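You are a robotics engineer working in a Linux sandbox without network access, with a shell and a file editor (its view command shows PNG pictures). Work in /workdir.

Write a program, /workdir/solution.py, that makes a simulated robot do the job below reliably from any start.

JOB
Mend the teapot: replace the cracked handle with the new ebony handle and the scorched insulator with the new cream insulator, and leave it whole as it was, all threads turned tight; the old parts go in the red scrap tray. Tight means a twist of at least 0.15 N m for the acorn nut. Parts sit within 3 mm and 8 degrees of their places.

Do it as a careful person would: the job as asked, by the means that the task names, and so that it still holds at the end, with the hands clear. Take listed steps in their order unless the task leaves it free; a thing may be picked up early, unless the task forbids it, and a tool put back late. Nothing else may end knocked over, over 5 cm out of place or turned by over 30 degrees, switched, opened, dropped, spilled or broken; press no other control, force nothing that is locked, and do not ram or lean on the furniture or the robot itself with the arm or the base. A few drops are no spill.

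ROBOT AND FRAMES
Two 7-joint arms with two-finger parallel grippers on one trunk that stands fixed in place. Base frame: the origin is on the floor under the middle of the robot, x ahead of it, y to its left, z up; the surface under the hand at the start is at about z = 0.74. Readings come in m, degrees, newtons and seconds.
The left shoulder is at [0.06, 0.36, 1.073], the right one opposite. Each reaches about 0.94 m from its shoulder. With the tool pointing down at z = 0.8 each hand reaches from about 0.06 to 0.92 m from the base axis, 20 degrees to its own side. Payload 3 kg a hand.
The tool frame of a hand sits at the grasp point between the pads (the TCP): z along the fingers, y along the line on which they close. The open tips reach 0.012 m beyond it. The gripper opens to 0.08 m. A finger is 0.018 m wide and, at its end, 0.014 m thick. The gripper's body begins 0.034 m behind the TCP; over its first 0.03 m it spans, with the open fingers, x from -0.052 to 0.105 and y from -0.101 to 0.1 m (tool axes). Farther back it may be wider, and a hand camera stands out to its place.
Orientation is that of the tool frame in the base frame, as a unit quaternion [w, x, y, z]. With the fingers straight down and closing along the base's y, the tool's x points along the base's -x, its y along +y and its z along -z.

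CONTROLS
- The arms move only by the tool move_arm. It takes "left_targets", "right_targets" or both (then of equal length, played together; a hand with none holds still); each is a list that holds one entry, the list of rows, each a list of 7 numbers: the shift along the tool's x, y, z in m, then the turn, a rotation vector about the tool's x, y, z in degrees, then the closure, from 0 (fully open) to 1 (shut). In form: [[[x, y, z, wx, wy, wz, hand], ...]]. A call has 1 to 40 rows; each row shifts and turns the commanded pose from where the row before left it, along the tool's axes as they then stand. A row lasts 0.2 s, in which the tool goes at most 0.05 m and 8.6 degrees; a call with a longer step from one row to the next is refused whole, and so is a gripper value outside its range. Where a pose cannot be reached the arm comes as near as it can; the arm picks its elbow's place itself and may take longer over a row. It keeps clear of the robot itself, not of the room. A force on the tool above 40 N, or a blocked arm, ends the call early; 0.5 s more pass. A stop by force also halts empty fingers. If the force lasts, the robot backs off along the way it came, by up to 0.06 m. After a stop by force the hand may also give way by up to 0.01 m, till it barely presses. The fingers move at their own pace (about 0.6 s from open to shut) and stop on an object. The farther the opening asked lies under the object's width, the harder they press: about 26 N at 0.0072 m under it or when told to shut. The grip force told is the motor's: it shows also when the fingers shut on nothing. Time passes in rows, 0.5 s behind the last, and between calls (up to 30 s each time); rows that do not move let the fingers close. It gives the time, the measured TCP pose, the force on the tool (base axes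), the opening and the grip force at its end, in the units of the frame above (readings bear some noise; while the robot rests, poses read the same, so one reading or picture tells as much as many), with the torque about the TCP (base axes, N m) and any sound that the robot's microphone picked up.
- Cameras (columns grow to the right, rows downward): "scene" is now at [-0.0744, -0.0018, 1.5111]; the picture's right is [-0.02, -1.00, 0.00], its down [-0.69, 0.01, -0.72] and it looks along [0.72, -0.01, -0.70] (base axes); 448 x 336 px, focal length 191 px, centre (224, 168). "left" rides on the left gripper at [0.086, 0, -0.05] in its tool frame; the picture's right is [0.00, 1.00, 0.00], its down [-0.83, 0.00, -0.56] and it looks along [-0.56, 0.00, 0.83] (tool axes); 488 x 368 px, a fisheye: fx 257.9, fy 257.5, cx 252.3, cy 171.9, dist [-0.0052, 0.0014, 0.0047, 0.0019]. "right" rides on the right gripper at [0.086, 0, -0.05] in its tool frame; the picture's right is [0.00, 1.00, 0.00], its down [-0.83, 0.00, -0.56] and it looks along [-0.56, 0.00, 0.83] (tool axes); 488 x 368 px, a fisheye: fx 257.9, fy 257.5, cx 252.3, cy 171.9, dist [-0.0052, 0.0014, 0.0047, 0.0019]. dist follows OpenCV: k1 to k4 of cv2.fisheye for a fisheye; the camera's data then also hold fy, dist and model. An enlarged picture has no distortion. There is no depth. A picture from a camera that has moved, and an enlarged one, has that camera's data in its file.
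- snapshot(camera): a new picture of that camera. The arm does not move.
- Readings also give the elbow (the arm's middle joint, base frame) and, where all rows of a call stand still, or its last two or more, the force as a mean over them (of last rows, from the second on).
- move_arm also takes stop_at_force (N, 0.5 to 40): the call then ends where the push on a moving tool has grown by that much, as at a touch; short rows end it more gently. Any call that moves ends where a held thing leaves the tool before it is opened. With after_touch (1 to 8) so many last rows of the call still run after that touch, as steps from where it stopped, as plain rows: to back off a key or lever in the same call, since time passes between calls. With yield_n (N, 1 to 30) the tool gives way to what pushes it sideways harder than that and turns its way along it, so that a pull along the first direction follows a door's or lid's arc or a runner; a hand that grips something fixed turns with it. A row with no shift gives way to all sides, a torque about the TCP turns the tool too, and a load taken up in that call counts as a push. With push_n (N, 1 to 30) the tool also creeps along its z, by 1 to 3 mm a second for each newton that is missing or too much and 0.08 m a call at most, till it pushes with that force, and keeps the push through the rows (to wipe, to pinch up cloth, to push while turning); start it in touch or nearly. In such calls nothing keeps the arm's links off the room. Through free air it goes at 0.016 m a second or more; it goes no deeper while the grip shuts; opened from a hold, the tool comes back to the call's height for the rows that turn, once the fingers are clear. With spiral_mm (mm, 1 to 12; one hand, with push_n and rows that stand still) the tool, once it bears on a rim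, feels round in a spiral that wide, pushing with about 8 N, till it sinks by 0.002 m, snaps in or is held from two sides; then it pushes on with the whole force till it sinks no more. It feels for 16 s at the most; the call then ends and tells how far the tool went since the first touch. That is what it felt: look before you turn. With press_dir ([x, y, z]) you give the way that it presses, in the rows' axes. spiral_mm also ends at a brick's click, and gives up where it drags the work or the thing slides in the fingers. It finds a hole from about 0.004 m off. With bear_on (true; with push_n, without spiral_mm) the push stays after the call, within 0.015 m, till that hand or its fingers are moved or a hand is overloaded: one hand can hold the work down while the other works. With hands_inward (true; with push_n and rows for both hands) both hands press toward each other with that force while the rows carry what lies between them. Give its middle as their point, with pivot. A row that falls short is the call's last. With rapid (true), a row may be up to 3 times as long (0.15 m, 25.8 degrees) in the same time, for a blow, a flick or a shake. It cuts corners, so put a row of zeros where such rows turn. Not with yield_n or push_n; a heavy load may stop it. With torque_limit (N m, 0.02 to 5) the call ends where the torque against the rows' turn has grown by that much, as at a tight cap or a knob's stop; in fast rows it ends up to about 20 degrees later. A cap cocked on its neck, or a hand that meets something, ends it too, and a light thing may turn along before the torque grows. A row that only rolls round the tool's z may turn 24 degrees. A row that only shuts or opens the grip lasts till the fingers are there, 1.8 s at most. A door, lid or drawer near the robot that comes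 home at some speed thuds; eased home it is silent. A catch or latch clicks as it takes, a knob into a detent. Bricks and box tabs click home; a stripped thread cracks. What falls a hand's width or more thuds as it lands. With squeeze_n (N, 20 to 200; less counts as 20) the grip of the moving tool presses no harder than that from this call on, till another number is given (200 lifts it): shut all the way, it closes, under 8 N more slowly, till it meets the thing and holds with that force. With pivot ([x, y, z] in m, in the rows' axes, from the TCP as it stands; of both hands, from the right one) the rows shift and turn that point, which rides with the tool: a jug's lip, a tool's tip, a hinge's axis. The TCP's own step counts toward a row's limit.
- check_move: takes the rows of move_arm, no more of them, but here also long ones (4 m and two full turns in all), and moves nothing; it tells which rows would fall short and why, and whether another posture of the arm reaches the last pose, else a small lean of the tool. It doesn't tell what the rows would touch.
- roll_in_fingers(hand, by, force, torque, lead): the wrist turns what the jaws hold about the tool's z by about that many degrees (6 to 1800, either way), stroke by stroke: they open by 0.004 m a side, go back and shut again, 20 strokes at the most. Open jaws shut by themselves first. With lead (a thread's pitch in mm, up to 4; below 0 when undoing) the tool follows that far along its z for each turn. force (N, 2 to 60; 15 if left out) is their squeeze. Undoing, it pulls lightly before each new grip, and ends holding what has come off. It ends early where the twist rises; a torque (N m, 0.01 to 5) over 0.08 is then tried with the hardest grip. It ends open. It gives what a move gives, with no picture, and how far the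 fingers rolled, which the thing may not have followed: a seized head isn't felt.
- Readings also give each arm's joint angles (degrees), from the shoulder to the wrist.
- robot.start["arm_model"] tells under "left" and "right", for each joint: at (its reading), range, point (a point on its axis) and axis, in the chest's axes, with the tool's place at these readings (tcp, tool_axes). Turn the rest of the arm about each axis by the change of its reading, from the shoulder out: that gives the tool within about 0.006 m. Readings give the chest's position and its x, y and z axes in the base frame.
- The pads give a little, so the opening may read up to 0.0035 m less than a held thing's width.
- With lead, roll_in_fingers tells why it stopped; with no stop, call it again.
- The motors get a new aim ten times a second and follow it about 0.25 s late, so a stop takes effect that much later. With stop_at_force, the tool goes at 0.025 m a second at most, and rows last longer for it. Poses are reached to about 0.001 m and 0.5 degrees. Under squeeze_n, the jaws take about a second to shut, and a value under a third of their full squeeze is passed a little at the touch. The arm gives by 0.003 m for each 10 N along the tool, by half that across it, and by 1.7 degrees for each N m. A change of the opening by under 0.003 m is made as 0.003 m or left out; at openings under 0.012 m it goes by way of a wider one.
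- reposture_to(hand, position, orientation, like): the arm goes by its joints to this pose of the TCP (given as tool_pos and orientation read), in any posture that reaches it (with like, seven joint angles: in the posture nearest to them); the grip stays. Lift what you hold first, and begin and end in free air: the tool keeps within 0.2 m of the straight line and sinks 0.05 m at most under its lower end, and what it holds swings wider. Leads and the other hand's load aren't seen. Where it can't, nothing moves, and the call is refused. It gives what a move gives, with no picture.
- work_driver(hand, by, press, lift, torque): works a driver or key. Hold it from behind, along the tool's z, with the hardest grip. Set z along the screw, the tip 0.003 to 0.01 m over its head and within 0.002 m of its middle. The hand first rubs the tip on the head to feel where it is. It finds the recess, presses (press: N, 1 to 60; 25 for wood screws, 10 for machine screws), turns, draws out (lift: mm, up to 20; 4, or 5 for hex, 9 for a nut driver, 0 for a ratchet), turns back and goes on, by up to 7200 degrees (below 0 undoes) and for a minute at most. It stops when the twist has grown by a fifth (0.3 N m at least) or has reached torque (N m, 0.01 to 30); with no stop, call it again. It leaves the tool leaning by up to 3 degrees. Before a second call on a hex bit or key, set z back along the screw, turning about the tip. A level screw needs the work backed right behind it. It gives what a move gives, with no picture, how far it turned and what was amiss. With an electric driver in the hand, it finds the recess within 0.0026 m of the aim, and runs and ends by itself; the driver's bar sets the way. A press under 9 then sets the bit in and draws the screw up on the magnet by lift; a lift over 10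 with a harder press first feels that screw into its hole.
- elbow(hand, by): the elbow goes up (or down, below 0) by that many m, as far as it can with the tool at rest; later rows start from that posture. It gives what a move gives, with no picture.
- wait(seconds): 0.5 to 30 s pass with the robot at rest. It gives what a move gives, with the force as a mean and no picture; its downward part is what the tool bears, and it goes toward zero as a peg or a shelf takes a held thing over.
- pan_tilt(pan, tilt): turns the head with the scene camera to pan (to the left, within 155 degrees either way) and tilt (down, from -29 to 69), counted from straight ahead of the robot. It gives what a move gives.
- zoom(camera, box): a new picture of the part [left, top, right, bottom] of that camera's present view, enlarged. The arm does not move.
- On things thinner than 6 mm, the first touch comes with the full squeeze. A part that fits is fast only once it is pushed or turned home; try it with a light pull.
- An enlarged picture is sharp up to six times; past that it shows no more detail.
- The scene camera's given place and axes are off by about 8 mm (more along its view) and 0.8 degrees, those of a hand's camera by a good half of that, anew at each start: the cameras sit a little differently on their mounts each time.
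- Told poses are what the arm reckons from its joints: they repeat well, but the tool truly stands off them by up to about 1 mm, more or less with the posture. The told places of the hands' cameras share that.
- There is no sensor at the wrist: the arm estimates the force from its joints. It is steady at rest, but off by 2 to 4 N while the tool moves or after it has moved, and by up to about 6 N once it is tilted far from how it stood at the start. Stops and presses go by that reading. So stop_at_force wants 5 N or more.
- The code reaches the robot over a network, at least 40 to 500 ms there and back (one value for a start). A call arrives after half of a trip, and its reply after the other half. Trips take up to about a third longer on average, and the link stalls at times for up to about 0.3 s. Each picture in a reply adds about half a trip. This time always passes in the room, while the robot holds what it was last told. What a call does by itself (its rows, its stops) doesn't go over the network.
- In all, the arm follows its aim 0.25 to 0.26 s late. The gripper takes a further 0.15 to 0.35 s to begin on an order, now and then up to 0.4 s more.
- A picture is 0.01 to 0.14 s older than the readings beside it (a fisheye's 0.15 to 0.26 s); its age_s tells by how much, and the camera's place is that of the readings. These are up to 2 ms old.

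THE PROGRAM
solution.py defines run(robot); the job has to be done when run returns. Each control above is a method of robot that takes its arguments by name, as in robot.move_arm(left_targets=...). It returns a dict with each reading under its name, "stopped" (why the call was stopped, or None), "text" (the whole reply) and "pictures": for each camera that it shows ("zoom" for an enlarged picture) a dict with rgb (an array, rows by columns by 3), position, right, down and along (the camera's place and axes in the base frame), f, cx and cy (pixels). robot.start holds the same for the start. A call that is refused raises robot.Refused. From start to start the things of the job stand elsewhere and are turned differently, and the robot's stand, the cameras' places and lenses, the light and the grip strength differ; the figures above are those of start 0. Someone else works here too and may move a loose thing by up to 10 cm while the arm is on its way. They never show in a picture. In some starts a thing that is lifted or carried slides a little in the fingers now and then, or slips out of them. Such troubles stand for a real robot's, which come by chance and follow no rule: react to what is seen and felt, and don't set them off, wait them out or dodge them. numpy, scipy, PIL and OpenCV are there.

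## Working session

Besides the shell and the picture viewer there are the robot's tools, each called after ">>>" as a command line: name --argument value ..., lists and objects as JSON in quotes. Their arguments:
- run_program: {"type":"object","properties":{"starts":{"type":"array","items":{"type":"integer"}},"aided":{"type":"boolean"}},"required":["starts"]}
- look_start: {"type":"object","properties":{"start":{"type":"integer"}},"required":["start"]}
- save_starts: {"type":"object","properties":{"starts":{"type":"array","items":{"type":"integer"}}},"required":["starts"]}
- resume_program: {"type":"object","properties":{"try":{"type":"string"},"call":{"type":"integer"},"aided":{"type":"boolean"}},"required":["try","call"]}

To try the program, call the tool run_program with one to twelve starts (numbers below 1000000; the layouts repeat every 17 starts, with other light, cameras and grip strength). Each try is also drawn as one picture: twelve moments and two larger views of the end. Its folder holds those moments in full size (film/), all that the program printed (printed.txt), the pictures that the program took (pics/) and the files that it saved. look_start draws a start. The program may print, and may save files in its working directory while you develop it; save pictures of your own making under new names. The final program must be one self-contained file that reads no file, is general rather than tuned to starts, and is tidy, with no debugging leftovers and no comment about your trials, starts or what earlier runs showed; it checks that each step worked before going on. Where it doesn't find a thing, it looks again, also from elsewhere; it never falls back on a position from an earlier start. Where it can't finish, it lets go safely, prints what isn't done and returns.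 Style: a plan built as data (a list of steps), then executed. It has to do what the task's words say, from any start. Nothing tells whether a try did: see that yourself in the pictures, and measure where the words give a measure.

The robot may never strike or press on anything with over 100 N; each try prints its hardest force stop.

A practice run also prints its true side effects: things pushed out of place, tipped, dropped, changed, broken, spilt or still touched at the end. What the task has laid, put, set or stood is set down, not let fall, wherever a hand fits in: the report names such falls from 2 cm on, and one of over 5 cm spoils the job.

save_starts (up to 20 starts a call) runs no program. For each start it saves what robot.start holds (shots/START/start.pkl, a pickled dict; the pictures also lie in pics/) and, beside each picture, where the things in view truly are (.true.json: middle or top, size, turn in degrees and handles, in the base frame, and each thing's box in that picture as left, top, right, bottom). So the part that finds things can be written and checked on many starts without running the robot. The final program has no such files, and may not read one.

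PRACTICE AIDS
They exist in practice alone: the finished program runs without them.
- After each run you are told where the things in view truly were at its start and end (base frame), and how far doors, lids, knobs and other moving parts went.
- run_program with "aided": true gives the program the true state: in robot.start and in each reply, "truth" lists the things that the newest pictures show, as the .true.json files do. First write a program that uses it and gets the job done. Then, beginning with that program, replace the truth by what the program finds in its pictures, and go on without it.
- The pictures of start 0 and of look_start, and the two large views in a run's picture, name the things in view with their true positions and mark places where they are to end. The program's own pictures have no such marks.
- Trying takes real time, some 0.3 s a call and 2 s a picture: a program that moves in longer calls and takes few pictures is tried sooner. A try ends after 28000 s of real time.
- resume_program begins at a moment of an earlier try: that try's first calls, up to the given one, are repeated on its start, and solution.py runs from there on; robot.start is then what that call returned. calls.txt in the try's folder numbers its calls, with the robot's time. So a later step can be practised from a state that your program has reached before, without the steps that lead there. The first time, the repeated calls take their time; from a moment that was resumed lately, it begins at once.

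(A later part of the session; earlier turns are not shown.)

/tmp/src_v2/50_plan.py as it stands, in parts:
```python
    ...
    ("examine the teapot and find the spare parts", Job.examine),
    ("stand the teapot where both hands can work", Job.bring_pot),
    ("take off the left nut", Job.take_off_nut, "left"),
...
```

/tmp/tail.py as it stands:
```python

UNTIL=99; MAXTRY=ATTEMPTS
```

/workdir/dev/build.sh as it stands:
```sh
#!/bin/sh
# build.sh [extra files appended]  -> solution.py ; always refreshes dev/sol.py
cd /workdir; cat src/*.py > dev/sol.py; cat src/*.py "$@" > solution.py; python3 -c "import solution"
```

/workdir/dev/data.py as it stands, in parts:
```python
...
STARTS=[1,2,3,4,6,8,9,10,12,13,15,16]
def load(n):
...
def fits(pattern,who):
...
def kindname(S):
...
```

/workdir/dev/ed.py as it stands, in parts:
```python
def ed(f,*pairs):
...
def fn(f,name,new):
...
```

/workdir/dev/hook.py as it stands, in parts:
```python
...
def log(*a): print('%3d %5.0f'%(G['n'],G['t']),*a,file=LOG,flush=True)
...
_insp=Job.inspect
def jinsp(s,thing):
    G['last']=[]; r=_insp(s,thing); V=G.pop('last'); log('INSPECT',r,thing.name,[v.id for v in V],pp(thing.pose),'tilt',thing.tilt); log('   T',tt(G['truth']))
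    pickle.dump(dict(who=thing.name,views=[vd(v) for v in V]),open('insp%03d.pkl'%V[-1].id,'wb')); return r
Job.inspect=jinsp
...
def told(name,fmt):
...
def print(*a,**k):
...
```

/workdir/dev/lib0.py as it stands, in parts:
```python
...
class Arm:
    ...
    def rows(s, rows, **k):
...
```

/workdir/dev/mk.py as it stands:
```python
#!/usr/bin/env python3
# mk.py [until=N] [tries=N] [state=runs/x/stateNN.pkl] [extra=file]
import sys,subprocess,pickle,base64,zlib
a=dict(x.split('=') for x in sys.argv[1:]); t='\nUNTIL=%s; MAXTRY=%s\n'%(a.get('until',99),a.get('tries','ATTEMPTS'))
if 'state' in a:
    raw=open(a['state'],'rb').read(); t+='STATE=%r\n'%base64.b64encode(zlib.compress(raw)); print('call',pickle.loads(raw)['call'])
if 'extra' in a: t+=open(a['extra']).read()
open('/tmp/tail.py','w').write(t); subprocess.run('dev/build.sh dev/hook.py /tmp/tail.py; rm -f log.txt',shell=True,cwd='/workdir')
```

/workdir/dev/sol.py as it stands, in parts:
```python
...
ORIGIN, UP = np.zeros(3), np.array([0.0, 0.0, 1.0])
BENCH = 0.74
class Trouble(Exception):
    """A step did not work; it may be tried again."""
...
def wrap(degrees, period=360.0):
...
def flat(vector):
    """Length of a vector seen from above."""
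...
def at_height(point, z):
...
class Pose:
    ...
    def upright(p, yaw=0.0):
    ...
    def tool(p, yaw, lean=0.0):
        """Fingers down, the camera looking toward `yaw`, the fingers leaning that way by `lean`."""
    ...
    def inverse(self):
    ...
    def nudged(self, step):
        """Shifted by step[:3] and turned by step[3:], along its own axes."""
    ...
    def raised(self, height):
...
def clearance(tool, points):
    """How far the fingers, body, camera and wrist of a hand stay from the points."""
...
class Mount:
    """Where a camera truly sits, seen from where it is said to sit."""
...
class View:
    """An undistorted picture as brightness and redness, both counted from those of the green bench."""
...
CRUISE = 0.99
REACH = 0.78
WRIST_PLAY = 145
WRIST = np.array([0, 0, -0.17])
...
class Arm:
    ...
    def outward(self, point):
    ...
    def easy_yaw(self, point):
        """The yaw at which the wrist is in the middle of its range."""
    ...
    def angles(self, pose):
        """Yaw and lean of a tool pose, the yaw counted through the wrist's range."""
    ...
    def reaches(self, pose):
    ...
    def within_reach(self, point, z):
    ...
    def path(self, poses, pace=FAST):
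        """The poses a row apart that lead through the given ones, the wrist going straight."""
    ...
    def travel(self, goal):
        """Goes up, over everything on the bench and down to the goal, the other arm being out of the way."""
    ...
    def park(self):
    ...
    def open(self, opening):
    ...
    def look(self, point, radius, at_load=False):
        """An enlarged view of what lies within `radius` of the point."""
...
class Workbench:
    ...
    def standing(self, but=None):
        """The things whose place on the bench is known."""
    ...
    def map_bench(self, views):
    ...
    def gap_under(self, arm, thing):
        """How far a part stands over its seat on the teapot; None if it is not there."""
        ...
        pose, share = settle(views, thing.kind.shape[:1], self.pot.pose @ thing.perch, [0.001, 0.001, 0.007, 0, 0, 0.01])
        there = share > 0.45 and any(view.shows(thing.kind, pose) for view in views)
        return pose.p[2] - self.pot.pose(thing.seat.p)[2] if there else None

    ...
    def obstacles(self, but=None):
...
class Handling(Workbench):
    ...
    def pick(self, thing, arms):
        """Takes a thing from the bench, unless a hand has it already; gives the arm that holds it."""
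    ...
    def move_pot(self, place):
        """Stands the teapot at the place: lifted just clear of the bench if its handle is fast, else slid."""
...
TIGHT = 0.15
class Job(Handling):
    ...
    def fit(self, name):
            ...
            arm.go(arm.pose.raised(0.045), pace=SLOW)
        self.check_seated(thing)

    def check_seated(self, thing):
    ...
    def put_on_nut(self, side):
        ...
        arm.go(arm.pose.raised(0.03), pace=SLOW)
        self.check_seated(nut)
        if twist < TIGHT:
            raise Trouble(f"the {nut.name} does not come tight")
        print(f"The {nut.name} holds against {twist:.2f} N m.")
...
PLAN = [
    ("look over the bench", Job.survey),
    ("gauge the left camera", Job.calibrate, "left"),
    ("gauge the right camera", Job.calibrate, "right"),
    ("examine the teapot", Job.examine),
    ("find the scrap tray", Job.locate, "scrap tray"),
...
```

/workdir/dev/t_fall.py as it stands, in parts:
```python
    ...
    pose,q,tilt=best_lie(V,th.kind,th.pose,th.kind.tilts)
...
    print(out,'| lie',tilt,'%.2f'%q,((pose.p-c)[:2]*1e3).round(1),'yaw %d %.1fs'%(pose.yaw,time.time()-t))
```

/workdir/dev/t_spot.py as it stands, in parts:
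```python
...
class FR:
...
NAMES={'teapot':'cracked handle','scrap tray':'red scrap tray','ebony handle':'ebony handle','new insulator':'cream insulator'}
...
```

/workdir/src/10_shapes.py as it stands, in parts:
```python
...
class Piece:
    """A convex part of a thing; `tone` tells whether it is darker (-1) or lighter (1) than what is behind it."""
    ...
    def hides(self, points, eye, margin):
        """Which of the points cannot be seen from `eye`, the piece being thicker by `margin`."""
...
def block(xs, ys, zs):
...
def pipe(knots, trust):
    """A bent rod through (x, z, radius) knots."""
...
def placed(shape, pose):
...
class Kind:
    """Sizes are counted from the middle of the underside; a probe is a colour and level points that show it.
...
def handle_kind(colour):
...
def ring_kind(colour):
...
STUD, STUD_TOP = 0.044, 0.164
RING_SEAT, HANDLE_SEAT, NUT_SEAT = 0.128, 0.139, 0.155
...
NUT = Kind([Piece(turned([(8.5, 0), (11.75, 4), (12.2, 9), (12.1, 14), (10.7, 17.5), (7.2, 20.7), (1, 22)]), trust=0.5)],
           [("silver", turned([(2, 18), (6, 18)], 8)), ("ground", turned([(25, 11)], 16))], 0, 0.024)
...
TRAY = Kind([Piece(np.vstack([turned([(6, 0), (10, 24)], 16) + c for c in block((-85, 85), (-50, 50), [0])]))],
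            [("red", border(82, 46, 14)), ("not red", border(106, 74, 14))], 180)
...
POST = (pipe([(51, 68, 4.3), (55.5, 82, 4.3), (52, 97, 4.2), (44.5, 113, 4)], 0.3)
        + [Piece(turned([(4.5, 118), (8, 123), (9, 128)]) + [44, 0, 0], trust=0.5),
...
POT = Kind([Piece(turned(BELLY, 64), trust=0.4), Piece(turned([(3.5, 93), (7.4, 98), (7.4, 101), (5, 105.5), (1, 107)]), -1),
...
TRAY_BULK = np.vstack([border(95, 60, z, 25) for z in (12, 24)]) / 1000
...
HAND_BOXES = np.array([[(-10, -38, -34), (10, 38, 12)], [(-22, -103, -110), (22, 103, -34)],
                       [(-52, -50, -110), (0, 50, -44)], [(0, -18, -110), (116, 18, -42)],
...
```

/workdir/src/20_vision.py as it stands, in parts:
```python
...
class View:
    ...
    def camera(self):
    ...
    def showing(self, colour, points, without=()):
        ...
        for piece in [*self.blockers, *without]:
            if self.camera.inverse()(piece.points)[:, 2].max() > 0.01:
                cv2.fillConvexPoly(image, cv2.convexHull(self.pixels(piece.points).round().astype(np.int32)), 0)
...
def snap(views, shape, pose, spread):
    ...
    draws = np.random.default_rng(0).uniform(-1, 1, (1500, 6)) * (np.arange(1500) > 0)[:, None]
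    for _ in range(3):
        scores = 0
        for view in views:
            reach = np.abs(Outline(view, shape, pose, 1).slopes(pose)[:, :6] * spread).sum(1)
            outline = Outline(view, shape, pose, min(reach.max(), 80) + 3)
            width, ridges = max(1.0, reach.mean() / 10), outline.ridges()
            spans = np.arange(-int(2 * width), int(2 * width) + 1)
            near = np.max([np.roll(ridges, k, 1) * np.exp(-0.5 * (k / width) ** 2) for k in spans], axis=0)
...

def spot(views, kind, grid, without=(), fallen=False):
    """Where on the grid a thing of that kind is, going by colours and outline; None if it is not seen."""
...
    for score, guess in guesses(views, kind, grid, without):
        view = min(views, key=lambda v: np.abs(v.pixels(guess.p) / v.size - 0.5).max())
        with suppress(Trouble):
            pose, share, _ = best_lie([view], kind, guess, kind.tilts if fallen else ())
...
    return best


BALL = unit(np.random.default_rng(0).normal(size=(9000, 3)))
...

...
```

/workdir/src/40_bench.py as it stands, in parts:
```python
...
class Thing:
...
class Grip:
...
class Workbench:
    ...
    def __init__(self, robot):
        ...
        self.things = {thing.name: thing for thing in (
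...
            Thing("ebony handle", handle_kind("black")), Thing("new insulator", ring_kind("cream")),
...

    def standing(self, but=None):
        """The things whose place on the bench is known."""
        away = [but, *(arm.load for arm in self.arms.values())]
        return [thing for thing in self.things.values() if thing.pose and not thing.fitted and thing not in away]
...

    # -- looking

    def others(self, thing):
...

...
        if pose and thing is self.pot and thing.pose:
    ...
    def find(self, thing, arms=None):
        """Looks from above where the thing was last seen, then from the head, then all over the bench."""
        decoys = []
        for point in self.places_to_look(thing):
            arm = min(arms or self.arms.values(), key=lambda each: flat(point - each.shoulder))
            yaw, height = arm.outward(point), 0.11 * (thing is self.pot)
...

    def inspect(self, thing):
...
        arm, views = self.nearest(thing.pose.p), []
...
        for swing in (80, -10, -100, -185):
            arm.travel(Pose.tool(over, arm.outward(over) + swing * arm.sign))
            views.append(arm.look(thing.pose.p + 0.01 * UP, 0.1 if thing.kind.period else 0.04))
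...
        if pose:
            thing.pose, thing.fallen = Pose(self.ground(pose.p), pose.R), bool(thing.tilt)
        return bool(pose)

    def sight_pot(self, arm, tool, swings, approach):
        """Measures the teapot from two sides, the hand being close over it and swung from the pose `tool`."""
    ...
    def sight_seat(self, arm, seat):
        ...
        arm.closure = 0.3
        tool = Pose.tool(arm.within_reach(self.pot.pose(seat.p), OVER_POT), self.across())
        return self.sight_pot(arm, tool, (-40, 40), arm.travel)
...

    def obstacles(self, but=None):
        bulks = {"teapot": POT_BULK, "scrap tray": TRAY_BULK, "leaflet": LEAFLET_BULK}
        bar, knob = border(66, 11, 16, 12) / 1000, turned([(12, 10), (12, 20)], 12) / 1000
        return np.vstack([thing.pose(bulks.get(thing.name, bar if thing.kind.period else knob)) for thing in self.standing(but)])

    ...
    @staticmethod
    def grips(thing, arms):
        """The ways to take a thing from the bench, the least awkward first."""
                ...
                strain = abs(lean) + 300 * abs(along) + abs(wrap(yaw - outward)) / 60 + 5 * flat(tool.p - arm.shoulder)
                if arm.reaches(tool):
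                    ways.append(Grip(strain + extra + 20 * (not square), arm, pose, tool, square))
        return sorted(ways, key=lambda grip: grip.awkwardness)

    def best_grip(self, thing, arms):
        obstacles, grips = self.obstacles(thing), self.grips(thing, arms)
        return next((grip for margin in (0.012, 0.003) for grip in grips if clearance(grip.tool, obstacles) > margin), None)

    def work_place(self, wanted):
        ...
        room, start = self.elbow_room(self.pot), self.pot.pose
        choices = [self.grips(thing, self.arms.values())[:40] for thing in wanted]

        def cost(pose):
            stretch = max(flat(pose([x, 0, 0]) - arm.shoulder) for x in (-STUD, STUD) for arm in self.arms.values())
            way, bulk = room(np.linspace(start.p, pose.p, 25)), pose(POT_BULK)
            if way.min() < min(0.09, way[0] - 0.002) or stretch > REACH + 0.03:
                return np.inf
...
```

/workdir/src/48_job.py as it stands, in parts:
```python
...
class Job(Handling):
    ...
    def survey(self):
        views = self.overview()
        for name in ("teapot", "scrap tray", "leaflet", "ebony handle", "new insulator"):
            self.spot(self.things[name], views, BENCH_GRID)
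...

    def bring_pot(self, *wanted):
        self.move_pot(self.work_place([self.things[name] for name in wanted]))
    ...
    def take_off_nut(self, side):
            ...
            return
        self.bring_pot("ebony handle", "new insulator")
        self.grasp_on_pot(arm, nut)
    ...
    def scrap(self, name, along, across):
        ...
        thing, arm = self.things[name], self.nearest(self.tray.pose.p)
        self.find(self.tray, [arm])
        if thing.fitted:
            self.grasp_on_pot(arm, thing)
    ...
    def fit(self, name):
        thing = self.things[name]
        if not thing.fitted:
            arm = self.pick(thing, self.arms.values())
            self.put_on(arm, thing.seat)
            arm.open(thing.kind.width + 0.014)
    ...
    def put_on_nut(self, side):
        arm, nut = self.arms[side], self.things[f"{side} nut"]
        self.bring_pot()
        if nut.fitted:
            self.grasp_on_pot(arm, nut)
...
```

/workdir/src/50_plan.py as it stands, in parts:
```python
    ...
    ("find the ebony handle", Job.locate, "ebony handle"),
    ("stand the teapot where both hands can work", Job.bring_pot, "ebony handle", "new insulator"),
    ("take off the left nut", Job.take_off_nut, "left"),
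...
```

```bash
cd /workdir && cat > /tmp/e.py <<'EOF'
from ed import *
ed('src/10_shapes.py',
'POST = (pipe(','''LEAFLET = Kind([Piece(np.vstack([block((0, 193), (-210, 210), [0]), block([135], (-210, 210), [265])]))],
               [("cream", block((12, 24), np.linspace(-195, 195, 9), [10])),
                ("bench", np.vstack([block([-20], np.linspace(-200, 200, 9), [0]), block((0, 10, 20), (-235, 235), [0])]))], 360)
POST = (pipe(''',
'HAND_BOXES = np','''LEAFLET_BULK = np.vstack([block([z / 2], np.linspace(-210, 210, 29), [z]) for z in range(10, 270, 17)]) / 1000
HAND_BOXES = np''')
ed('src/20_vision.py',
'[:, 2].min() > 0.01:','[:, 2].max() > 0.01:')
fn('src/20_vision.py','spot','''
def spot(views, kind, grid, without=(), fallen=False):
    """Where on the grid a thing of that kind is, going by colours and outline; None if it is not seen."""
    best, merit, faint = None, 0.0, fallen or kind is NUT
    for score, guess in guesses(views, kind, grid, without):
        view = min(views, key=lambda v: np.abs(v.pixels(guess.p) / v.size - 0.5).max())
        with suppress(Trouble):
            pose, share, _ = best_lie([view], kind, guess, kind.tilts if fallen else ())
            if share > (max(0.35, 0.25 / score) if faint else max(0.55, 0.42 / score)) and score ** 2 * share > merit:
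                best, merit = pose, score ** 2 * share
    return best
''')
ed('src/40_bench.py',
'Thing("teapot", POT), Thing("scrap tray", TRAY),','Thing("teapot", POT), Thing("scrap tray", TRAY), Thing("leaflet", LEAFLET),',
'''    def spot(self, thing, views, grid):
        pose = spot(views, self.kind_of(thing), grid, self.others(thing), thing.fallen)''','''    def spot(self, thing, views, grid, decoys=()):
        pose = spot(views, self.kind_of(thing), grid, [*self.others(thing), *decoys], thing.fallen)''',
'''        for point in self.places_to_look(thing):
''','''        decoys = []
        for point in self.places_to_look(thing):
''',
'''            if self.spot(thing, [view], patch(point, 0.2, 0.2)):
                return view
''','''            for _ in range(3):
                if not self.spot(thing, [view], patch(point, 0.2, 0.2), decoys):
                    break
                if not thing.fallen or self.inspect(thing):
                    return view
                decoys += placed(thing.kind.shape, thing.pose)
''',
'{self.pot: POT_BULK, self.tray: TRAY_BULK}','{"teapot": POT_BULK, "scrap tray": TRAY_BULK, "leaflet": LEAFLET_BULK}',
'bulks.get(thing, bar','bulks.get(thing.name, bar')
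fn('src/40_bench.py','inspect','''
    def inspect(self, thing):
        """Looks at a fallen thing from four sides to learn how it lies; tells whether it is really there."""
        arm, views = self.nearest(thing.pose.p), []
        over = arm.within_reach(thing.pose.p, CRUISE - 0.01)
        for swing in (80, -10, -100, -185):
            arm.travel(Pose.tool(over, arm.outward(over) + swing * arm.sign))
            views.append(arm.look(thing.pose.p + 0.01 * UP, 0.1 if thing.kind.period else 0.04))
        pose, thing.tilt = lie_of(views, thing.kind, thing.pose, self.others(thing))
        if pose:
            thing.pose, thing.fallen = Pose(self.ground(pose.p), pose.R), bool(thing.tilt)
        return bool(pose)
''')
open('src/20_vision.py','a').write('')
s=open('src/20_vision.py').read().rstrip('\n')+'''


def lie_of(views, kind, guess, others):
    """Pose and tilt of a fallen thing; no pose if the views that are open to the spot do not bear it out."""
    middle = guess([[0, 0, 0.01]])
    views = [view for view in views if view.holds(view.pixels(middle), 20)[0]
             and not any(piece.hides(middle, view.camera.p, 0.005)[0] for piece in [*others, *view.blockers])]
    if not views:
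        return None, 0
    pose, share, tilt = best_lie(views, kind, guess, kind.tilts)
    if share < (0.2 if kind is NUT else 0.45) or np.mean([view.shows(kind, pose) for view in views]) < 0.6:
        return None, 0
    return nut_lie(views, pose) if kind is NUT else (pose, tilt)


'''
open('src/20_vision.py','w').write(s)
ed('src/45_handling.py','''            if thing.fallen:
                self.inspect(thing)
''','')
ed('src/48_job.py','("teapot", "scrap tray", "ebony handle"','("teapot", "scrap tray", "leaflet", "ebony handle"')
ed('dev/hook.py',"G['last']=[]; _insp(s,thing); V=G.pop('last'); log('INSPECT',","G['last']=[]; r=_insp(s,thing); V=G.pop('last'); log('INSPECT',r,",
"open('insp%03d.pkl'%V[-1].id,'wb'))","open('insp%03d.pkl'%V[-1].id,'wb')); return r")
ed('dev/t_fall.py',"""    if th.kind is NUT: pose,tilt=nut_lie(V,pose)
""","""    P,tilt=lie_of(V,th.kind,th.pose,[]); col,pts=th.kind.probes[0]; out=out[:30]+str(bool(P))+str([round(float(v.showing(col,pose(pts/1000)[None]).mean()),2) for v in V])
""")
EOF
PYTHONPATH=dev python3 /tmp/e.py && dev/build.sh && python3 dev/t_fall.py | cut -c1-90
```

```text
start10/drop01 acorn tilt   0 True[0.9, 0.96, 0.92, 0.92] | lie 0 0.33 [-0.5 -0.5] yaw 0 0
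start10/drop02 acorn tilt 139 True[0.72, 0.98, 0.97, 0.98] | lie 139 0.32 [0.8 1.1] yaw 0 
start10/drop03 acorn tilt 139 True[0.97, 0.97, 0.75, 1.0] | lie 139 0.35 [ 0.1 -1.6] yaw 0
start10/drop04 acorn tilt   0 True[0.91, 0.92, 0.87, 0.89] | lie 0 0.33 [0.7 0.3] yaw 0 0.
start10/drop05 acorn tilt 139 True[0.98, 0.97, 0.86, 0.86] | lie 139 0.31 [ 0.1 -0.3] yaw 
start10/drop06 acorn tilt  48 True[0.84, 0.97, 0.96, 0.98] | lie 48 0.30 [-0.1  1.1] yaw 0
start10/drop07 acorn tilt 139 True[0.97, 0.96, 0.72, 0.98] | lie 139 0.40 [-0.8 -1.7] yaw 
start7/drop01 acorn tilt   0 yTrue[1.0, 1.0, 1.0, 1.0] | lie 0 0.32 [-0.6 -1. ] yaw 0 0.6s
start7/drop02 acorn tilt 139 yTrue[0.84, 0.68, 1.0, 1.0] | lie 139 0.43 [-1.2  0.7] yaw -1
start8/drop01 acorn tilt   0 yTrue[1.0, 1.0, 1.0, 1.0] | lie 0 0.28 [-0.3  0.6] yaw 0 0.6s
start8/drop02 acorn tilt   0 yTrue[1.0, 1.0, 1.0, 1.0] | lie 0 0.27 [-0.4  0.5] yaw 0 0.7s
start0/drop01 cream tilt   0 yTrue[1.0, 1.0, 1.0, 1.0] | lie 0 0.94 [0.1 0.1] yaw 86 1.2s
start0/drop02 cream tilt   0 yTrue[1.0, 1.0, 1.0, 1.0] | lie 0 0.88 [-0.4  0.5] yaw 106 1.
start0/drop03 cream tilt   0 yTrue[1.0, 1.0, 1.0, 1.0] | lie 0 0.87 [-0.3  0.4] yaw 97 1.2
start0/drop04 cream tilt  90 yTrue[0.71, 0.7, 0.71, 0.78] | lie 90 0.84 [-0.5 -0.4] yaw -8
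start0/drop05 cream tilt  90 yTrue[0.77, 0.78, 0.75, 0.76] | lie 90 0.92 [-0.4  0.2] yaw -
start10/drop08 cream tilt 180 True[1.0, 1.0, 1.0, 1.0] | lie 0 0.90 [-0.1 -0.7] yaw 84 1.2
start10/drop09 cream tilt  90 True[0.82, 0.84, 0.75, 0.75] | lie 90 0.89 [ 0.5 -0.3] yaw -
start10/drop10 cream tilt  90 True[0.84, 0.85, 0.73, 0.67] | lie 90 0.93 [-0.3  0.2] yaw 1
start10/drop11 cream tilt  90 True[0.85, 0.84, 0.71, 0.64] | lie 90 0.86 [-0.3 -0. ] yaw 1
start10/drop12 cream tilt  90 True[0.79, 0.84, 0.69, 0.66] | lie 90 0.81 [-0.4  0.2] yaw 1
start7/drop03 cream tilt   0 yTrue[1.0, 1.0, 1.0, 1.0] | lie 0 0.75 [-2.3  0.4] yaw 125 1.
start7/drop04 cream tilt   0 yTrue[1.0, 1.0, 1.0, 1.0] | lie 0 0.64 [-1.5  0.6] yaw 76 1.1
start7/drop05 cream tilt   0 yTrue[1.0, 1.0, 1.0, 1.0] | lie 0 0.80 [-1.9 -0.1] yaw 0 1.1s
start7/drop06 cream tilt  90 yTrue[0.77, 0.75, 0.75, 0.75] | lie 90 0.61 [-2.2  0.9] yaw -
start7/drop07 cream tilt  90 yTrue[0.75, 0.76, 0.8, 0.82] | lie 90 0.67 [-2.4  0.4] yaw -5
start8/drop03 cream tilt   0 yTrue[1.0, 1.0, 1.0, 1.0] | lie 0 0.75 [-0.6  0.3] yaw 87 1.2
start8/drop04 cream tilt  90 yTrue[0.75, 0.88, 0.75, 0.8] | lie 90 0.59 [-0.1  0.7] yaw -4
start8/drop05 cream tilt  90 yTrue[0.85, 0.75, 0.74, 0.83] | lie 90 0.75 [-0.3  0.2] yaw 2
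start8/drop06 cream tilt   0 yTrue[1.0, 1.0, 1.0, 1.0] | lie 0 0.68 [-0.2  0.1] yaw 0 1.2s
start8/drop07 cream tilt   0 yTrue[1.0, 1.0, 1.0, 1.0] | lie 0 0.71 [-0.1 -0.4] yaw 83 1.2
start0/drop06 ebony tilt   0 yTrue[1.0, 1.0, 0.92, 0.97] | lie 0 0.88 [-0.4 -0. ] yaw 54 0
start0/drop07 ebony tilt   0 yTrue[0.97, 1.0, 0.92, 0.72] | lie 0 0.98 [-0.5  0.3] yaw 4 0
start0/drop08 ebony tilt   0 yTrue[1.0, 1.0, 0.94, 0.67] | lie 0 0.98 [-0.6  0.1] yaw 171 
start10/drop13 ebony tilt   0 True[0.98, 1.0, 1.0, 1.0] | lie 0 0.92 [-0.1  0. ] yaw 89 0.
start10/drop14 ebony tilt  90 True[1.0, 0.99, 1.0, 0.93] | lie 90 0.96 [-0.  -0.2] yaw 169
start10/drop15 ebony tilt   0 True[1.0, 1.0, 0.78, 0.98] | lie 0 0.85 [ 0.1 -0.2] yaw 119 
start7/drop08 ebony tilt   0 yTrue[0.99, 1.0, 0.98, 0.67] | lie 0 0.91 [-2.4  0.9] yaw 7 0
start8/drop08 ebony tilt   0 yTrue[1.0, 1.0, 1.0, 1.0] | lie 0 0.85 [-0.3 -0.1] yaw 35 0.3
start8/drop09 ebony tilt  90 yTrue[0.99, 1.0, 1.0, 0.94] | lie 90 0.76 [-0.   0.2] yaw 164
start8/drop10 ebony tilt  90 yTrue[1.0, 1.0, 1.0, 0.93] | lie 90 0.77 [-0.7 -0.3] yaw 35 0
```

```bash
cd /workdir && cat > /tmp/t.py <<'EOF'
import sys,time; sys.path.insert(0,'/workdir/dev')
from t_spot import *
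# gap_under on sight_pot fits (empty-hand ones have 4 blockers)
KK={'cream insulator':(ring_kind('cream'),RING_SEAT),'scorched insulator':(ring_kind('burnt'),RING_SEAT),'ebony handle':(handle_kind('black'),HANDLE_SEAT),'cracked handle':(handle_kind('brown'),HANDLE_SEAT),'acorn nut':(NUT,NUT_SEAT)}
R={}
for f,d in fits('01[79]_*',('sight_pot',)):
    V=d['views']; P=d['pose']; T=[t for v in V for t in v.truth if 'centre' in t]
    for name,(K,z) in KK.items():
        for x in ([0] if K.period else [STUD,-STUD]):
            seat=P@Pose.upright([x,0,z]); here=lambda zz,xx=x:{t['name'] for t in T if flat(np.array(t['centre'])-P([xx,0,0]))<.008 and abs(t['centre'][2]-zz)<.004}
            tool=(V[0].told([0,0.028,0.0897])+V[1].told([0,0.028,0.0897]))/2
            if flat(tool-seat.p)>.05: continue
            hd=here(.887,0); 
            if z==RING_SEAT and hd: continue
            if z==NUT_SEAT and not hd: continue
            if z==HANDLE_SEAT and (here(.906,STUD) or here(.906,-STUD)): continue
            h=here({RING_SEAT:.8735,HANDLE_SEAT:.887,NUT_SEAT:.906}[z])
            if h and name not in h: continue
            try: pose,q=settle(V,K.shape[:1],seat,[.001,.001,.007,0,0,.01])
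            except Trouble: continue
            col,pts=K.probes[0]; s=[float(v.showing(col,pose(pts/1000)[None]).mean()) for v in V]
            R.setdefault((name,bool(h)),[]).append((q,max(s),(pose.p[2]-seat.p[2])*1e3))
for k,v in sorted(R.items()):
    v=np.array(v); print(k,len(v),'share',np.percentile(v[:,0],[0,10,50,90,100]).round(2),'col',np.percentile(v[:,1],[0,10,50,90,100]).round(2),'dz',np.percentile(v[:,2],[0,10,50,90,100]).round(1))
EOF
python3 /tmp/t.py
```

```text
('acorn nut', False) 39 share [0.03 0.05 0.08 0.19 0.26] col [0.   0.   0.02 0.63 0.85] dz [-7.9 -4.9  4.3  6.5  9. ]
('acorn nut', True) 68 share [0.28 0.69 0.78 0.85 0.89] col [0.95 0.98 1.   1.   1.  ] dz [-4.3 -0.3  0.1  0.4  0.8]
('cracked handle', False) 27 share [0.08 0.1  0.12 0.16 0.27] col [0.   0.   0.05 0.09 0.15] dz [-10.5  -9.8  -7.5   1.4   6. ]
('cracked handle', True) 14 share [0.93 0.93 0.97 0.98 0.99] col [0.85 0.85 0.9  0.98 1.  ] dz [-0.4 -0.4 -0.2 -0.1 -0. ]
('cream insulator', False) 9 share [0.03 0.23 0.34 0.37 0.41] col [0.   0.41 0.81 0.89 0.97] dz [-2.7 -1.7  0.1  0.3  0.5]
('cream insulator', True) 12 share [0.73 0.74 0.79 0.82 0.85] col [0.47 0.65 0.89 0.98 0.99] dz [-0.5 -0.5  0.   0.3  0.3]
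('ebony handle', False) 27 share [0.08 0.1  0.12 0.16 0.27] col [0.   0.02 0.06 0.17 0.32] dz [-10.5  -9.8  -7.5   1.4   6. ]
('ebony handle', True) 6 share [0.94 0.94 0.98 0.99 0.99] col [1. 1. 1. 1. 1.] dz [-0.4 -0.3 -0.2 -0.2 -0.1]
('scorched insulator', False) 9 share [0.03 0.23 0.34 0.37 0.41] col [0. 0. 0. 0. 0.] dz [-2.7 -1.7  0.1  0.3  0.5]
('scorched insulator', True) 13 share [0.9  0.9  0.92 0.93 0.93] col [0.82 0.83 0.83 0.83 0.83] dz [-0.5 -0.5 -0.1  0.2  0.3]
```

```bash
cd /workdir && cat > /tmp/t2.py <<'EOF'
import sys,time; sys.path.insert(0,'/workdir/dev')
from t_spot import *
KK={'ring':ring_kind('cream'),'handle':handle_kind('black'),'nut':NUT}
for f,d in fits('0*',('check_load',)):
    k=kindname(d['shape']); K=KK[k]; e=d['prior']
    pose,q=settle(d['views'],K.shape,e,[.008,.0005,.008,0,.15,.01*bool(K.period)])
    print(f[:-4],k,'q%.2f'%q,(e.inverse()(pose.p)*1e3).round(1),'tilt %.1f'%np.degrees(np.arccos(min(1,pose.R[:,2]@e.R[:,2]))))
for f,d in fits('0*',('pick',)):
    k=kindname(d['shape']); K=KK[k]; e=d['prior']; v=d['views'][0]
    if k!='nut': continue
    pose,q=settle([v],K.shape,e,[.005,.005,0,0,0,0]); T=[t['centre'] for t in v.truth if 'nut' in t['name'] and flat(np.array(t['centre'])-e.p)<.02]
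    print(f[:-4],'pick',k,'q%.2f'%q,T and ((pose.p-T[0])@e.R*1e3)[:2].round(1),v.shows(K,pose))
EOF
python3 /tmp/t2.py
```

```text
017_start0/fit037 ring q0.91 [-0.1 -0.3  0.5] tilt 0.1
017_start0/fit042 handle q0.93 [-0.1 -0.2 -1.4] tilt 0.1
017_start0/fit047 nut q0.87 [ 1.  -0.2  0. ] tilt 0.4
017_start0/fit052 nut q0.92 [ 0.5 -0.1 -0.4] tilt 0.0
017_start13/fit042 ring q0.89 [-0.4  0.1  0.4] tilt 0.1
017_start13/fit047 handle q0.95 [ 0.5 -0.  -0.3] tilt 0.2
017_start13/fit052 nut q0.82 [ 1.1 -0.1 -0.2] tilt 1.8
017_start13/fit057 nut q0.80 [-0.   0.1  0.5] tilt 2.0
017_start7/fit037 ring q0.81 [0.3 0.1 1.3] tilt 0.3
017_start7/fit042 handle q0.95 [-0.4  0.2  0.6] tilt 0.1
017_start7/fit047 nut q0.83 [0.8 0.1 0.3] tilt 1.5
019_start1/fit037 ring q0.85 [-0.2  0.2  0.3] tilt 0.1
019_start1/fit042 handle q0.94 [-0.1  0.1  0.3] tilt 0.0
019_start1/fit054 nut q0.85 [0.3 0.2 0.4] tilt 0.1
019_start1/fit059 nut q0.72 [ 0.5 -0.1 -0.2] tilt 0.6
019_start10/fit037 ring q0.88 [-0.1  0.2  0.4] tilt 0.1
019_start10/fit042 handle q0.95 [0.  0.1 0.2] tilt 0.1
019_start10/fit052 nut q0.86 [ 1.5 -0.  -0.1] tilt 0.2
019_start10/fit057 nut q0.78 [ 0.  -0.4 -1.7] tilt 2.0
019_start6/fit037 ring q0.83 [ 0.4  0.  -0.3] tilt 0.2
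019_start8/fit067 ring q0.88 [ 0.1 -0.1  0.4] tilt 0.3
019_start8/fit072 handle q0.94 [-0.1 -0.   0. ] tilt 0.1
019_start8/fit077 nut q0.67 [0.9 0.1 0.2] tilt 0.8
019_start8/fit082 nut q0.91 [0.6 0.  0.1] tilt 0.7
019_start9/fit037 ring q0.79 [-0.  -0.1  0.5] tilt 0.1
017_start0/fit044 pick nut q0.42 [-0.6 -0.5] True
017_start0/fit049 pick nut q0.52 [-0.4  0.2] True
017_start13/fit049 pick nut q0.38 [-0.3  0.4] True
017_start13/fit054 pick nut q0.51 [-0.3  0.1] True
017_start7/fit044 pick nut q0.49 [ 0.5 -0.8] True
017_start7/fit049 pick nut q0.42 [0.8 0.4] True
019_start1/fit051 pick nut q0.53 [-0.5  0.4] True
019_start1/fit056 pick nut q0.49 [-0.5 -0.1] True
019_start10/fit049 pick nut q0.34 [-0.8 -0.4] True
019_start10/fit054 pick nut q0.38 [-0.2 -0.1] True
019_start8/fit074 pick nut q0.33 [-0.2 -0.1] True
019_start8/fit079 pick nut q0.49 [-0.8 -0.4] True
```

```bash
cd /workdir && cat > /tmp/t.py <<'EOF'
import sys,time; sys.path.insert(0,'/workdir/dev')
from t_spot import *
prev=None; R=[]
for f,d in fits('0[12]*',('lift_off',)):
    v=d['views'][0]; n=int(f[-7:-4]); second=prev and prev[0]==f[:-10] and prev[1]==n-1 and not prev[4]
    P=prev[2] if second else d['prior']; tool=v.told([0,0.028,0.0897]); x=round(P.inverse()(tool)[0]/STUD)*STUD; stud=Pose(np.array([x,0,0]))
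    rise,sw=(.004,.03) if second else (0,.25)
    pose,q=settle([v],placed(d['shape'],stud.inverse()),P@stud,[.001,.001,.002+rise,0,0,sw])
    T=[t for t in v.truth if t['name']=='silver teapot']; ye=wrap(pose.yaw-T[0]['yaw']-180) if T else 0
    dz=(pose.p[2]-prev[3])*1e3 if second else 0
    R.append((q,ye,dz))
    if q<.6 or abs(ye)>1.5 or abs(dz)>.7 or abs(wrap(pose.yaw-P.yaw))>3: print(f,second,'x',x,'q%.2f'%q,'old %.2f'%d['q'],'turned %.1f'%wrap(pose.yaw-P.yaw),'yawerr %.1f'%ye,'dz %.1f'%dz)
    prev=(f[:-10],n,pose@stud.inverse(),pose.p[2],second)
print(len(R),np.percentile(R,[5,50,95],axis=0))
EOF
python3 /tmp/t.py
```

```text
017_start0/fit021.pkl False x -0.044 q0.77 old 0.30 turned 3.1 yawerr -0.7 dz 0.0
019_start12/fit017.pkl False x 0.044 q0.77 old 0.76 turned 3.1 yawerr 0.2 dz 0.0
019_start15/fit017.pkl False x 0.044 q0.74 old 0.20 turned 8.8 yawerr 0.1 dz 0.0
019_start15/fit019.pkl False x 0.044 q0.11 old 0.08 turned 10.1 yawerr 146.3 dz 0.0
019_start15/fit020.pkl True x 0.044 q0.12 old 0.10 turned -0.1 yawerr 146.2 dz 0.3
019_start15/fit021.pkl False x 0.044 q0.09 old 0.08 turned -13.4 yawerr -93.1 dz 0.0
019_start15/fit022.pkl True x 0.044 q0.09 old 0.09 turned 1.3 yawerr -91.8 dz -2.4
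019_start15/fit023.pkl False x 0.044 q0.10 old 0.05 turned -13.4 yawerr 50.9 dz 0.0
019_start15/fit024.pkl True x 0.044 q0.10 old 0.04 turned 1.0 yawerr 51.9 dz -1.5
019_start16/fit021.pkl False x -0.044 q0.77 old 0.30 turned 4.7 yawerr 0.1 dz 0.0
019_start16/fit022.pkl True x -0.044 q0.74 old 0.28 turned 0.1 yawerr 0.2 dz -0.8
019_start2/fit022.pkl True x -0.044 q0.75 old 0.72 turned -0.1 yawerr -0.4 dz -0.8
019_start3/fit017.pkl False x 0.044 q0.76 old 0.22 turned 6.1 yawerr 0.6 dz 0.0
019_start3/fit021.pkl False x -0.044 q0.79 old 0.37 turned 3.8 yawerr -0.7 dz 0.0
019_start5/fit018.pkl True x 0.044 q0.75 old 0.42 turned -0.0 yawerr -0.3 dz -1.5
019_start8/fit029.pkl False x 0.044 q0.77 old 0.16 turned 8.8 yawerr -0.1 dz 0.0
019_start8/fit041.pkl True x 0.0 q0.80 old 0.81 turned 1.2 yawerr 1.6 dz 0.2
019_start9/fit017.pkl False x 0.044 q0.73 old 0.32 turned 3.8 yawerr 0.7 dz 0.0
020_start10/fit017.pkl False x 0.044 q0.73 old 0.24 turned 9.7 yawerr 0.6 dz 0.0
020_start8/fit029.pkl False x 0.044 q0.78 old 0.29 turned 4.5 yawerr -0.4 dz 0.0
020_start8/fit031.pkl False x 0.044 q0.09 old 0.08 turned 4.8 yawerr 146.9 dz 0.0
020_start8/fit032.pkl True x 0.044 q0.10 old 0.08 turned 0.5 yawerr 147.4 dz 0.7
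128 [[ 0.116 -0.981 -0.391]
 [ 0.764  0.005  0.   ]
 [ 0.843  1.363  0.259]]
```

```bash
cd /workdir && cat > /tmp/e.py <<'EOF'
from ed import *
ed('src/40_bench.py','there = share > 0.45 and any','there = share > 0.5 and any')
ed('src/48_job.py','''        self.check_seated(nut)
        if twist < TIGHT:
''','''        if (self.gap_under(arm, nut) or 0) > 0.002 or twist < TIGHT:
''')
fn('src/48_job.py','check_seated','')
ed('src/48_job.py','''        self.check_seated(thing)
''','''        gap = self.gap_under(min(self.arms.values(), key=lambda each: flat(each.pose.p - self.pot.pose.p)), thing)
        if gap is None:
            thing.fitted, thing.fallen, thing.pose = False, True, Pose(at_height(self.pot.pose(thing.seat.p), BENCH))
            raise Trouble(f"the {name} is not on the teapot")
        if gap > 0.0025:
            raise Trouble(f"the {name} stands {gap * 1000:.0f} mm over its seat")
''')
EOF
PYTHONPATH=dev python3 /tmp/e.py && dev/build.sh
cat > dev/dry.py <<'EOF'
import sys,time,traceback; sys.path.insert(0,'/workdir/dev')
from t_spot import *
import sol
class Fake:
    class Refused(Exception): pass
    def __init__(s,n):
        s.start=FR(n).start; s.d=dict(s.start); s.t=0; s.bad={}; s.step=0
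    def move_arm(s,**kw):
        a='left' if 'left_targets' in kw else 'right'; arm=s.job.arms[a]; P=arm.pose; rows=kw[a+'_targets'][0]; assert 1<=len(rows)<=40
        who='/'.join([f.name for f in traceback.extract_stack()[:-1] if f.name not in('play','go','arrive','<lambda>')][-2:])
        obs=s.job.obstacles() if s.job.standing() else None
        for r in rows:
            r=np.array(r); assert np.linalg.norm(r[:3])<=.05 and (np.linalg.norm(r[3:6])<=8.6 or abs(r[5])<=24 and not r[3:5].any()),r
            P=P.nudged(np.r_[r[:3],np.radians(r[3:6])]); s.t+=.2
            e=flat(P(WRIST)-arm.shoulder); w=abs(arm.angles(P)[0]-arm.easy_yaw(P.p))
            for k,v,b in (('far',e*1e3,e>REACH+.004),('near',-e*1e3,e<.27),('wrist',w,w>WRIST_PLAY+6)):
                if b: s.bad[s.step,who,k]=max(s.bad.get((s.step,who,k),-1e9),round(v))
            if obs is not None and not any(k in who for k in('grasp','spin','comes_free','lift_off','lower','peck','steadied','move_pot','resistance','open','shut','roll','put_on','fit')):
                c=clearance(P,obs)
                if c<.003 and not who.endswith('set_down'): s.bad[s.step,who,'clear']=round(c*1e3)
        s.t+=.8; x,y,z,w=Rotation.from_matrix(P.R).as_quat()
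        s.d.update({a+'_tool_pos':P.p,a+'_orientation':[w,x,y,z],a+'_opening':max(.022,.08*(1-rows[-1][6])),'stopped':None}); return s.d
class V0:
    def shows(s,*a): return True
def dry(n,setup=None,verbose=False):
    d=load(n); T=d['truth']; r=Fake(n); J=r.job=Job(r); out=[]
    V=[View(x['pic'],J.head) for x in d['views'] if x['tag'] in('tile','potfar','barfar','ringfar','trayfar')]; J.map_bench(V)
    for name,tn in NAMES.items(): J.things[name].pose=Pose.upright(at_height(T[tn]['centre'],BENCH),T[tn]['yaw']+180)
    t=T['teapot leaflet']; J.things['leaflet'].pose=Pose.upright(at_height(t['centre'],BENCH),t['yaw']+90)@Pose(np.array([-.0965,0,0]))
    m=Mount(); J.portraits=[View(x['pic'],m) for x in d['views'] if x['tag'] in('pot',)][:4]
    J.home=J.pot.pose; th=J.things; th["ebony handle"].seat, th["new insulator"].seat = th["cracked handle"].seat, th["scorched insulator"].seat
    def jspot(thing,*a): return True
    J.spot=jspot; J.map_bench=lambda v:0; J.resistance=lambda a:.3
    for a in J.arms.values(): a.look=lambda *a,**k:V0(); a.park()
    sol.settle=lambda v,s,p,sp:(p,.9); sol.lie_of=lambda v,k,g,o:(g,0); sol.print=lambda *a:0
    def tell(name,fmt):
        old=getattr(J,name)
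        def f(*a,**k):
            t=time.time(); x=old(*a,**k); out.append(fmt(x)+('(%.0fs)'%(time.time()-t) if time.time()-t>1.5 else '')); return x
        setattr(J,name,f)
    tell('work_place',lambda P:'' if P is J.pot.pose else 'W%d,%d/%d'%(*P.p[:2]*1e3,P.yaw))
    tell('best_grip',lambda g:'G-' if not g else 'G%s%.0f%s'%(g.arm.side[0],g.awkwardness,'' if g.square else '!'))
    tell('free_place',lambda P:'F%d,%d'%(*P.p[:2]*1e3,))
    if setup: setup(J,r)
    for i,step in list(enumerate(PLAN))[4:]:
        r.step=i
        try: step[1](J,*step[2:])
        except Trouble as e: out.append('FAIL %d %s'%(i,e)); break
    print(n,'home %d,%d/%d'%(*J.home.p[:2]*1e3,J.home.yaw),*filter(None,out),'back %d'%(flat(J.pot.pose.p-J.home.p)*1e3),'t%d'%r.t); 
    if r.bad: print('    ',r.bad)
if __name__=='__main__':
    for n in ([int(a) for a in sys.argv[1:]] or STARTS): dry(n)
EOF
python3 dev/dry.py
```

```text
1 home 724,-81/85 W660,-52/90 F600,149 F560,-230 Gl3 Gl4 Gl3 FAIL 14 the left nut does not go on back 70 t585
2 home 705,69/79 W648,67/90 F600,289 F600,-150 Gr48! F600,-270 Gr3 Gl5 Gl3 FAIL 14 the left nut does not go on back 57 t613
3 home 522,220/65 W540,163/90 F580,509 F480,-50 Gl5 Gl3 Gl3 FAIL 14 the left nut does not go on back 58 t586
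4 home 711,-11/37 W672,-16/90 F640,209 F640,-230 Gl60! F800,249 Gl4 Gl5 Gl3 FAIL 14 the left nut does not go on back 39 t622
     {(7, 'sight_pot/travel', 'wrist'): 166, (7, 'sight_seat/sight_pot', 'wrist'): 159}
6 home 668,-56/149 W636,-64/90(2s) F560,89 F520,-290 Gl2 Gl3 Gl3 FAIL 14 the left nut does not go on back 32 t582
8 home 641,224/66 W576,139/90 F540,389 F540,-110 Gl3 Gl4 Gl2 FAIL 14 the left nut does not go on back 106 t586
9 home 608,65/130 W564,43/90(2s) F480,209 F500,-210 Gl2 Gl3 Gl2 FAIL 14 the left nut does not go on back 48 t575
     {(7, 'sight_pot/travel', 'wrist'): 153}
10 home 583,124/100 F500,329 F460,-150 Gl2 Gl5 Gl2 FAIL 14 the left nut does not go on back 0 t554
12 home 619,106/99 F540,309 F740,-110 Gl2 Gl4 Gl2 FAIL 14 the left nut does not go on back 0 t552
13 home 512,46/126 W492,55/90(2s) F580,249 F420,-110 Gl5 Gl2 Gl3 FAIL 14 the left nut does not go on back 22 t586
     {(7, 'sight_pot/travel', 'wrist'): 156}
15 home 692,130/59 W660,103/90 F660,369 F640,-110 Gr22 Gl10 W684,19/89 Gl3 FAIL 14 the left nut does not go on back 110 t607
     {(11, 'scrap/grasp_on_pot', 'far'): 786, (11, 'grasp_on_pot/grasp', 'far'): 786, (11, 'grasp/shut', 'far'): 786, (11, 'scrap/comes_free', 'far'): 786, (11, 'scrap/lift_off', 'far'): 786, (11, 'scrap/carry', 'far'): 786}
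16 home 697,229/135 W552,163/90 F560,429 F520,-30 Gr4 Gl56! F762,405 Gl4 Gl3 FAIL 14 the left nut does not go on back 158 t629
```

```bash
cd /workdir && cat > /tmp/e.py <<'EOF'
from ed import *
ed('src/40_bench.py','OVER_POT), self.across())','OVER_POT), np.clip(self.across(), -20, 20))',
'''            stretch = max(flat(pose([x, 0, 0]) - arm.shoulder) for x in (-STUD, STUD) for arm in self.arms.values())
            way, bulk = room(np.linspace(start.p, pose.p, 25)), pose(POT_BULK)
''','''            stretch, way, bulk = self.stretch(pose), room(np.linspace(start.p, pose.p, 25)), pose(POT_BULK)
''',
'''    # -- looking
''','''    def stretch(self, pose):
        """How far an arm has to reach for the farther stud, were the teapot at that pose."""
        return max(flat(pose([x, 0, 0]) - arm.shoulder) for x in (-STUD, STUD) for arm in self.arms.values())

    # -- looking
''')
fn('src/48_job.py','bring_pot','''
    def bring_pot(self):
        self.move_pot(self.work_place([part for part in self.standing() if part.seat and not self.in_tray(part.pose.p)]))

    def keep_pot_handy(self):
        if self.stretch(self.pot.pose) > REACH + 0.012 or abs(self.across()) > 14:
            self.bring_pot()
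''')
ed('src/48_job.py','self.bring_pot("ebony handle", "new insulator")','self.keep_pot_handy()',
'''        self.bring_pot()
        if nut.fitted:''','''        self.keep_pot_handy()
        if nut.fitted:''',
'''        self.find(self.tray, [arm])
''','''        self.keep_pot_handy()
        self.find(self.tray, [arm])
''',
'''        if not thing.fitted:
            arm = self.pick(''','''        if not thing.fitted:
            self.keep_pot_handy()
            arm = self.pick(''')
ed('src/50_plan.py',', Job.bring_pot, "ebony handle", "new insulator")',', Job.bring_pot)')
ed('dev/dry.py',"    if setup: setup(J,r)\n","""    for a in J.arms.values():
        def lower(goal,force=6,a=a,old=a.lower):
            if a.load and a.load.kind is NUT and goal.p[2]>.85 and flat((goal@a.held).p-J.pot.pose(a.load.seat.p))>.003: old(goal.raised(.005)); return .003
            return old(goal,force)
        a.lower=lower
    if setup: setup(J,r)
""")
EOF
PYTHONPATH=dev python3 /tmp/e.py && dev/build.sh && cat > /tmp/t.py <<'EOF'
import sys; sys.path.insert(0,'/workdir/dev')
from dry import *
def setup(J,r):
    th=J.things['new insulator']; G=J.grips(th,J.arms.values()); P=J.work_place([th,J.things['ebony handle']]); room=J.elbow_room(J.pot)
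    for g in G[:8]: print(g.arm.side,round(g.awkwardness),g.arm.angles(g.tool).round(),[round(clearance(g.tool,b)*1e3) for b in (P(POT_BULK),J.tray.pose(TRAY_BULK),J.things['leaflet'].pose(LEAFLET_BULK))])
    print(np.array([room(block(np.arange(.56,.72,.02),[y],[.74])) for y in (0,.05,.1,.15)]))
dry(2,setup); dry(15,setup)
EOF
python3 /tmp/t.py
```

```text
right 14 [22. 10.] [3, 18, 30]
right 14 [42. 10.] [19, 11, 18]
right 14 [ 2. 10.] [11, 18, 46]
right 15 [62. 10.] [17, 14, 8]
right 15 [-18.  10.] [8, 18, 44]
right 15 [82. 10.] [28, 17, 5]
right 15 [-38.  10.] [-1, 21, 29]
right 22 [22. 18.] [3, 14, 35]
[[0.047 0.067 0.087 0.107 0.127 0.13  0.111 0.095]
 [0.047 0.067 0.087 0.107 0.127 0.128 0.11  0.09 ]
 [0.047 0.067 0.087 0.107 0.127 0.112 0.092 0.073]
 [0.047 0.067 0.087 0.107 0.127 0.107 0.087 0.067]]
2 home 705,69/79 W648,67/90 W648,67/90 F600,289 F600,-150 Gr48! F600,-270 Gr3 Gl5 Gl3 Gr3 back 0 t838
right 22 [24. 18.] [13, 14, 73]
right 22 [44. 18.] [28, 19, 58]
right 22 [ 4. 18.] [-9, 14, 96]
right 48 [164. -22.] [24, 21, 65]
right 49 [184. -22.] [6, 13, 68]
right 49 [204. -22.] [13, 12, 64]
right 59 [144. -33.] [-17, 36, 73]
right 59 [164. -33.] [-16, 21, 83]
[[0.    0.01  0.03  0.05  0.07  0.09  0.11  0.104]
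 [0.    0.01  0.03  0.05  0.07  0.09  0.11  0.123]
 [0.    0.01  0.03  0.05  0.07  0.09  0.105 0.089]
 [0.    0.01  0.03  0.05  0.07  0.09  0.093 0.073]]
15 home 692,130/59 W660,103/90 W660,103/90 F660,369 F640,-110 Gr22 Gl10 Gl3 Gr3 back 0 t804
     {(11, 'scrap/grasp_on_pot', 'far'): 786, (11, 'grasp_on_pot/grasp', 'far'): 786, (11, 'grasp/shut', 'far'): 786, (11, 'scrap/comes_free', 'far'): 786, (11, 'scrap/lift_off', 'far'): 786, (11, 'scrap/carry', 'far'): 786}
```

```bash
cd /workdir && cat > /tmp/e.py <<'EOF'
from ed import *
ed('src/40_bench.py','def standing(self, but=None):','def standing(self, *but):','away = [but, *(','away = [*but, *(',
'def obstacles(self, but=None):','def obstacles(self, *but):','''else knob)) for thing in self.standing(but)])''','''else knob)) for thing in self.standing(*but)])''',
'''        choices = [self.grips(thing, self.arms.values())[:40] for thing in wanted]
''','''        choices = [self.grips(thing, self.arms.values(), self.obstacles(thing, self.pot))[:40] for thing in wanted]
''',
'def grips(thing, arms):','def grips(thing, arms, obstacles):',
'''                if arm.reaches(tool):
                    ways.append(Grip(strain + extra + 20 * (not square), arm, pose, tool, square))''','''                room = clearance(tool, obstacles) if arm.reaches(tool) else 0
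                if room > 0.003:
                    ways.append(Grip(strain + extra + 20 * (not square) + 2500 * max(0, 0.016 - room), arm, pose, tool, square))''')
fn('src/40_bench.py','best_grip','''
    def best_grip(self, thing, arms):
        return next(iter(self.grips(thing, arms, self.obstacles(thing))), None)
''')
EOF
PYTHONPATH=dev python3 /tmp/e.py && dev/build.sh && python3 dev/dry.py | cut -c1-220
```

```text
1 home 724,-81/85 W660,-52/90 F600,149 F560,-230 Gl3 Gl4 Gl3 Gr3 back 0 t805
2 home 705,69/79 W624,91/90 F600,349 F600,-150 Gr14 Gl5 Gl3 Gr3 back 0 t808
3 home 522,220/65 W540,67/90 F500,289 F500,-170 Gl3 Gl3 Gl2 Gr2 back 0 t802
4 home 711,-11/37 W672,-16/90 F640,209 F640,-230 Gl60! F800,249 Gl4 Gl5 Gl3 Gr3 back 0 t842
6 home 668,-56/149 W636,-64/90(2s) F560,89 F520,-290 Gl2 Gl3 Gl3 Gr2 back 0 t806
8 home 641,224/66 W576,139/90 F540,389 F540,-110 Gl3 Gl4 Gl2 Gr3 back 0 t810
9 home 608,65/130 W564,43/90(2s) F480,209 F500,-210 Gl2 Gl3 Gl2 Gr2 back 0 t796
10 home 583,124/100 F500,329 F460,-150 Gl2 Gl5 Gl2 Gr2 back 0 t748
12 home 619,106/99 F540,309 F740,-110 Gl2 Gl4 Gl2 Gr4 back 0 t747
13 home 512,46/126 W492,55/90(2s) F580,249 F420,-110 Gl5 Gl2 Gl3 Gr2 back 0 t809
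15 home 692,130/59 W660,103/90 F660,369 F640,-110 Gr22 Gl10 Gl3 Gr3 back 0 t805
     {(11, 'scrap/grasp_on_pot', 'far'): 786, (11, 'grasp_on_pot/grasp', 'far'): 786, (11, 'grasp/shut', 'far'): 786, (11, 'scrap/comes_free', 'far'): 786, (11, 'scrap/lift_off', 'far'): 786, (11, 'scrap/carry', 'far'): 
16 home 697,229/135 W552,163/90 F560,429 F520,-30 Gr4 Gl56! F762,405 Gl4 Gl3 Gr3 back 0 t852
```

```bash
cd /workdir && dev/mk.py
```

```text
(no output)
```

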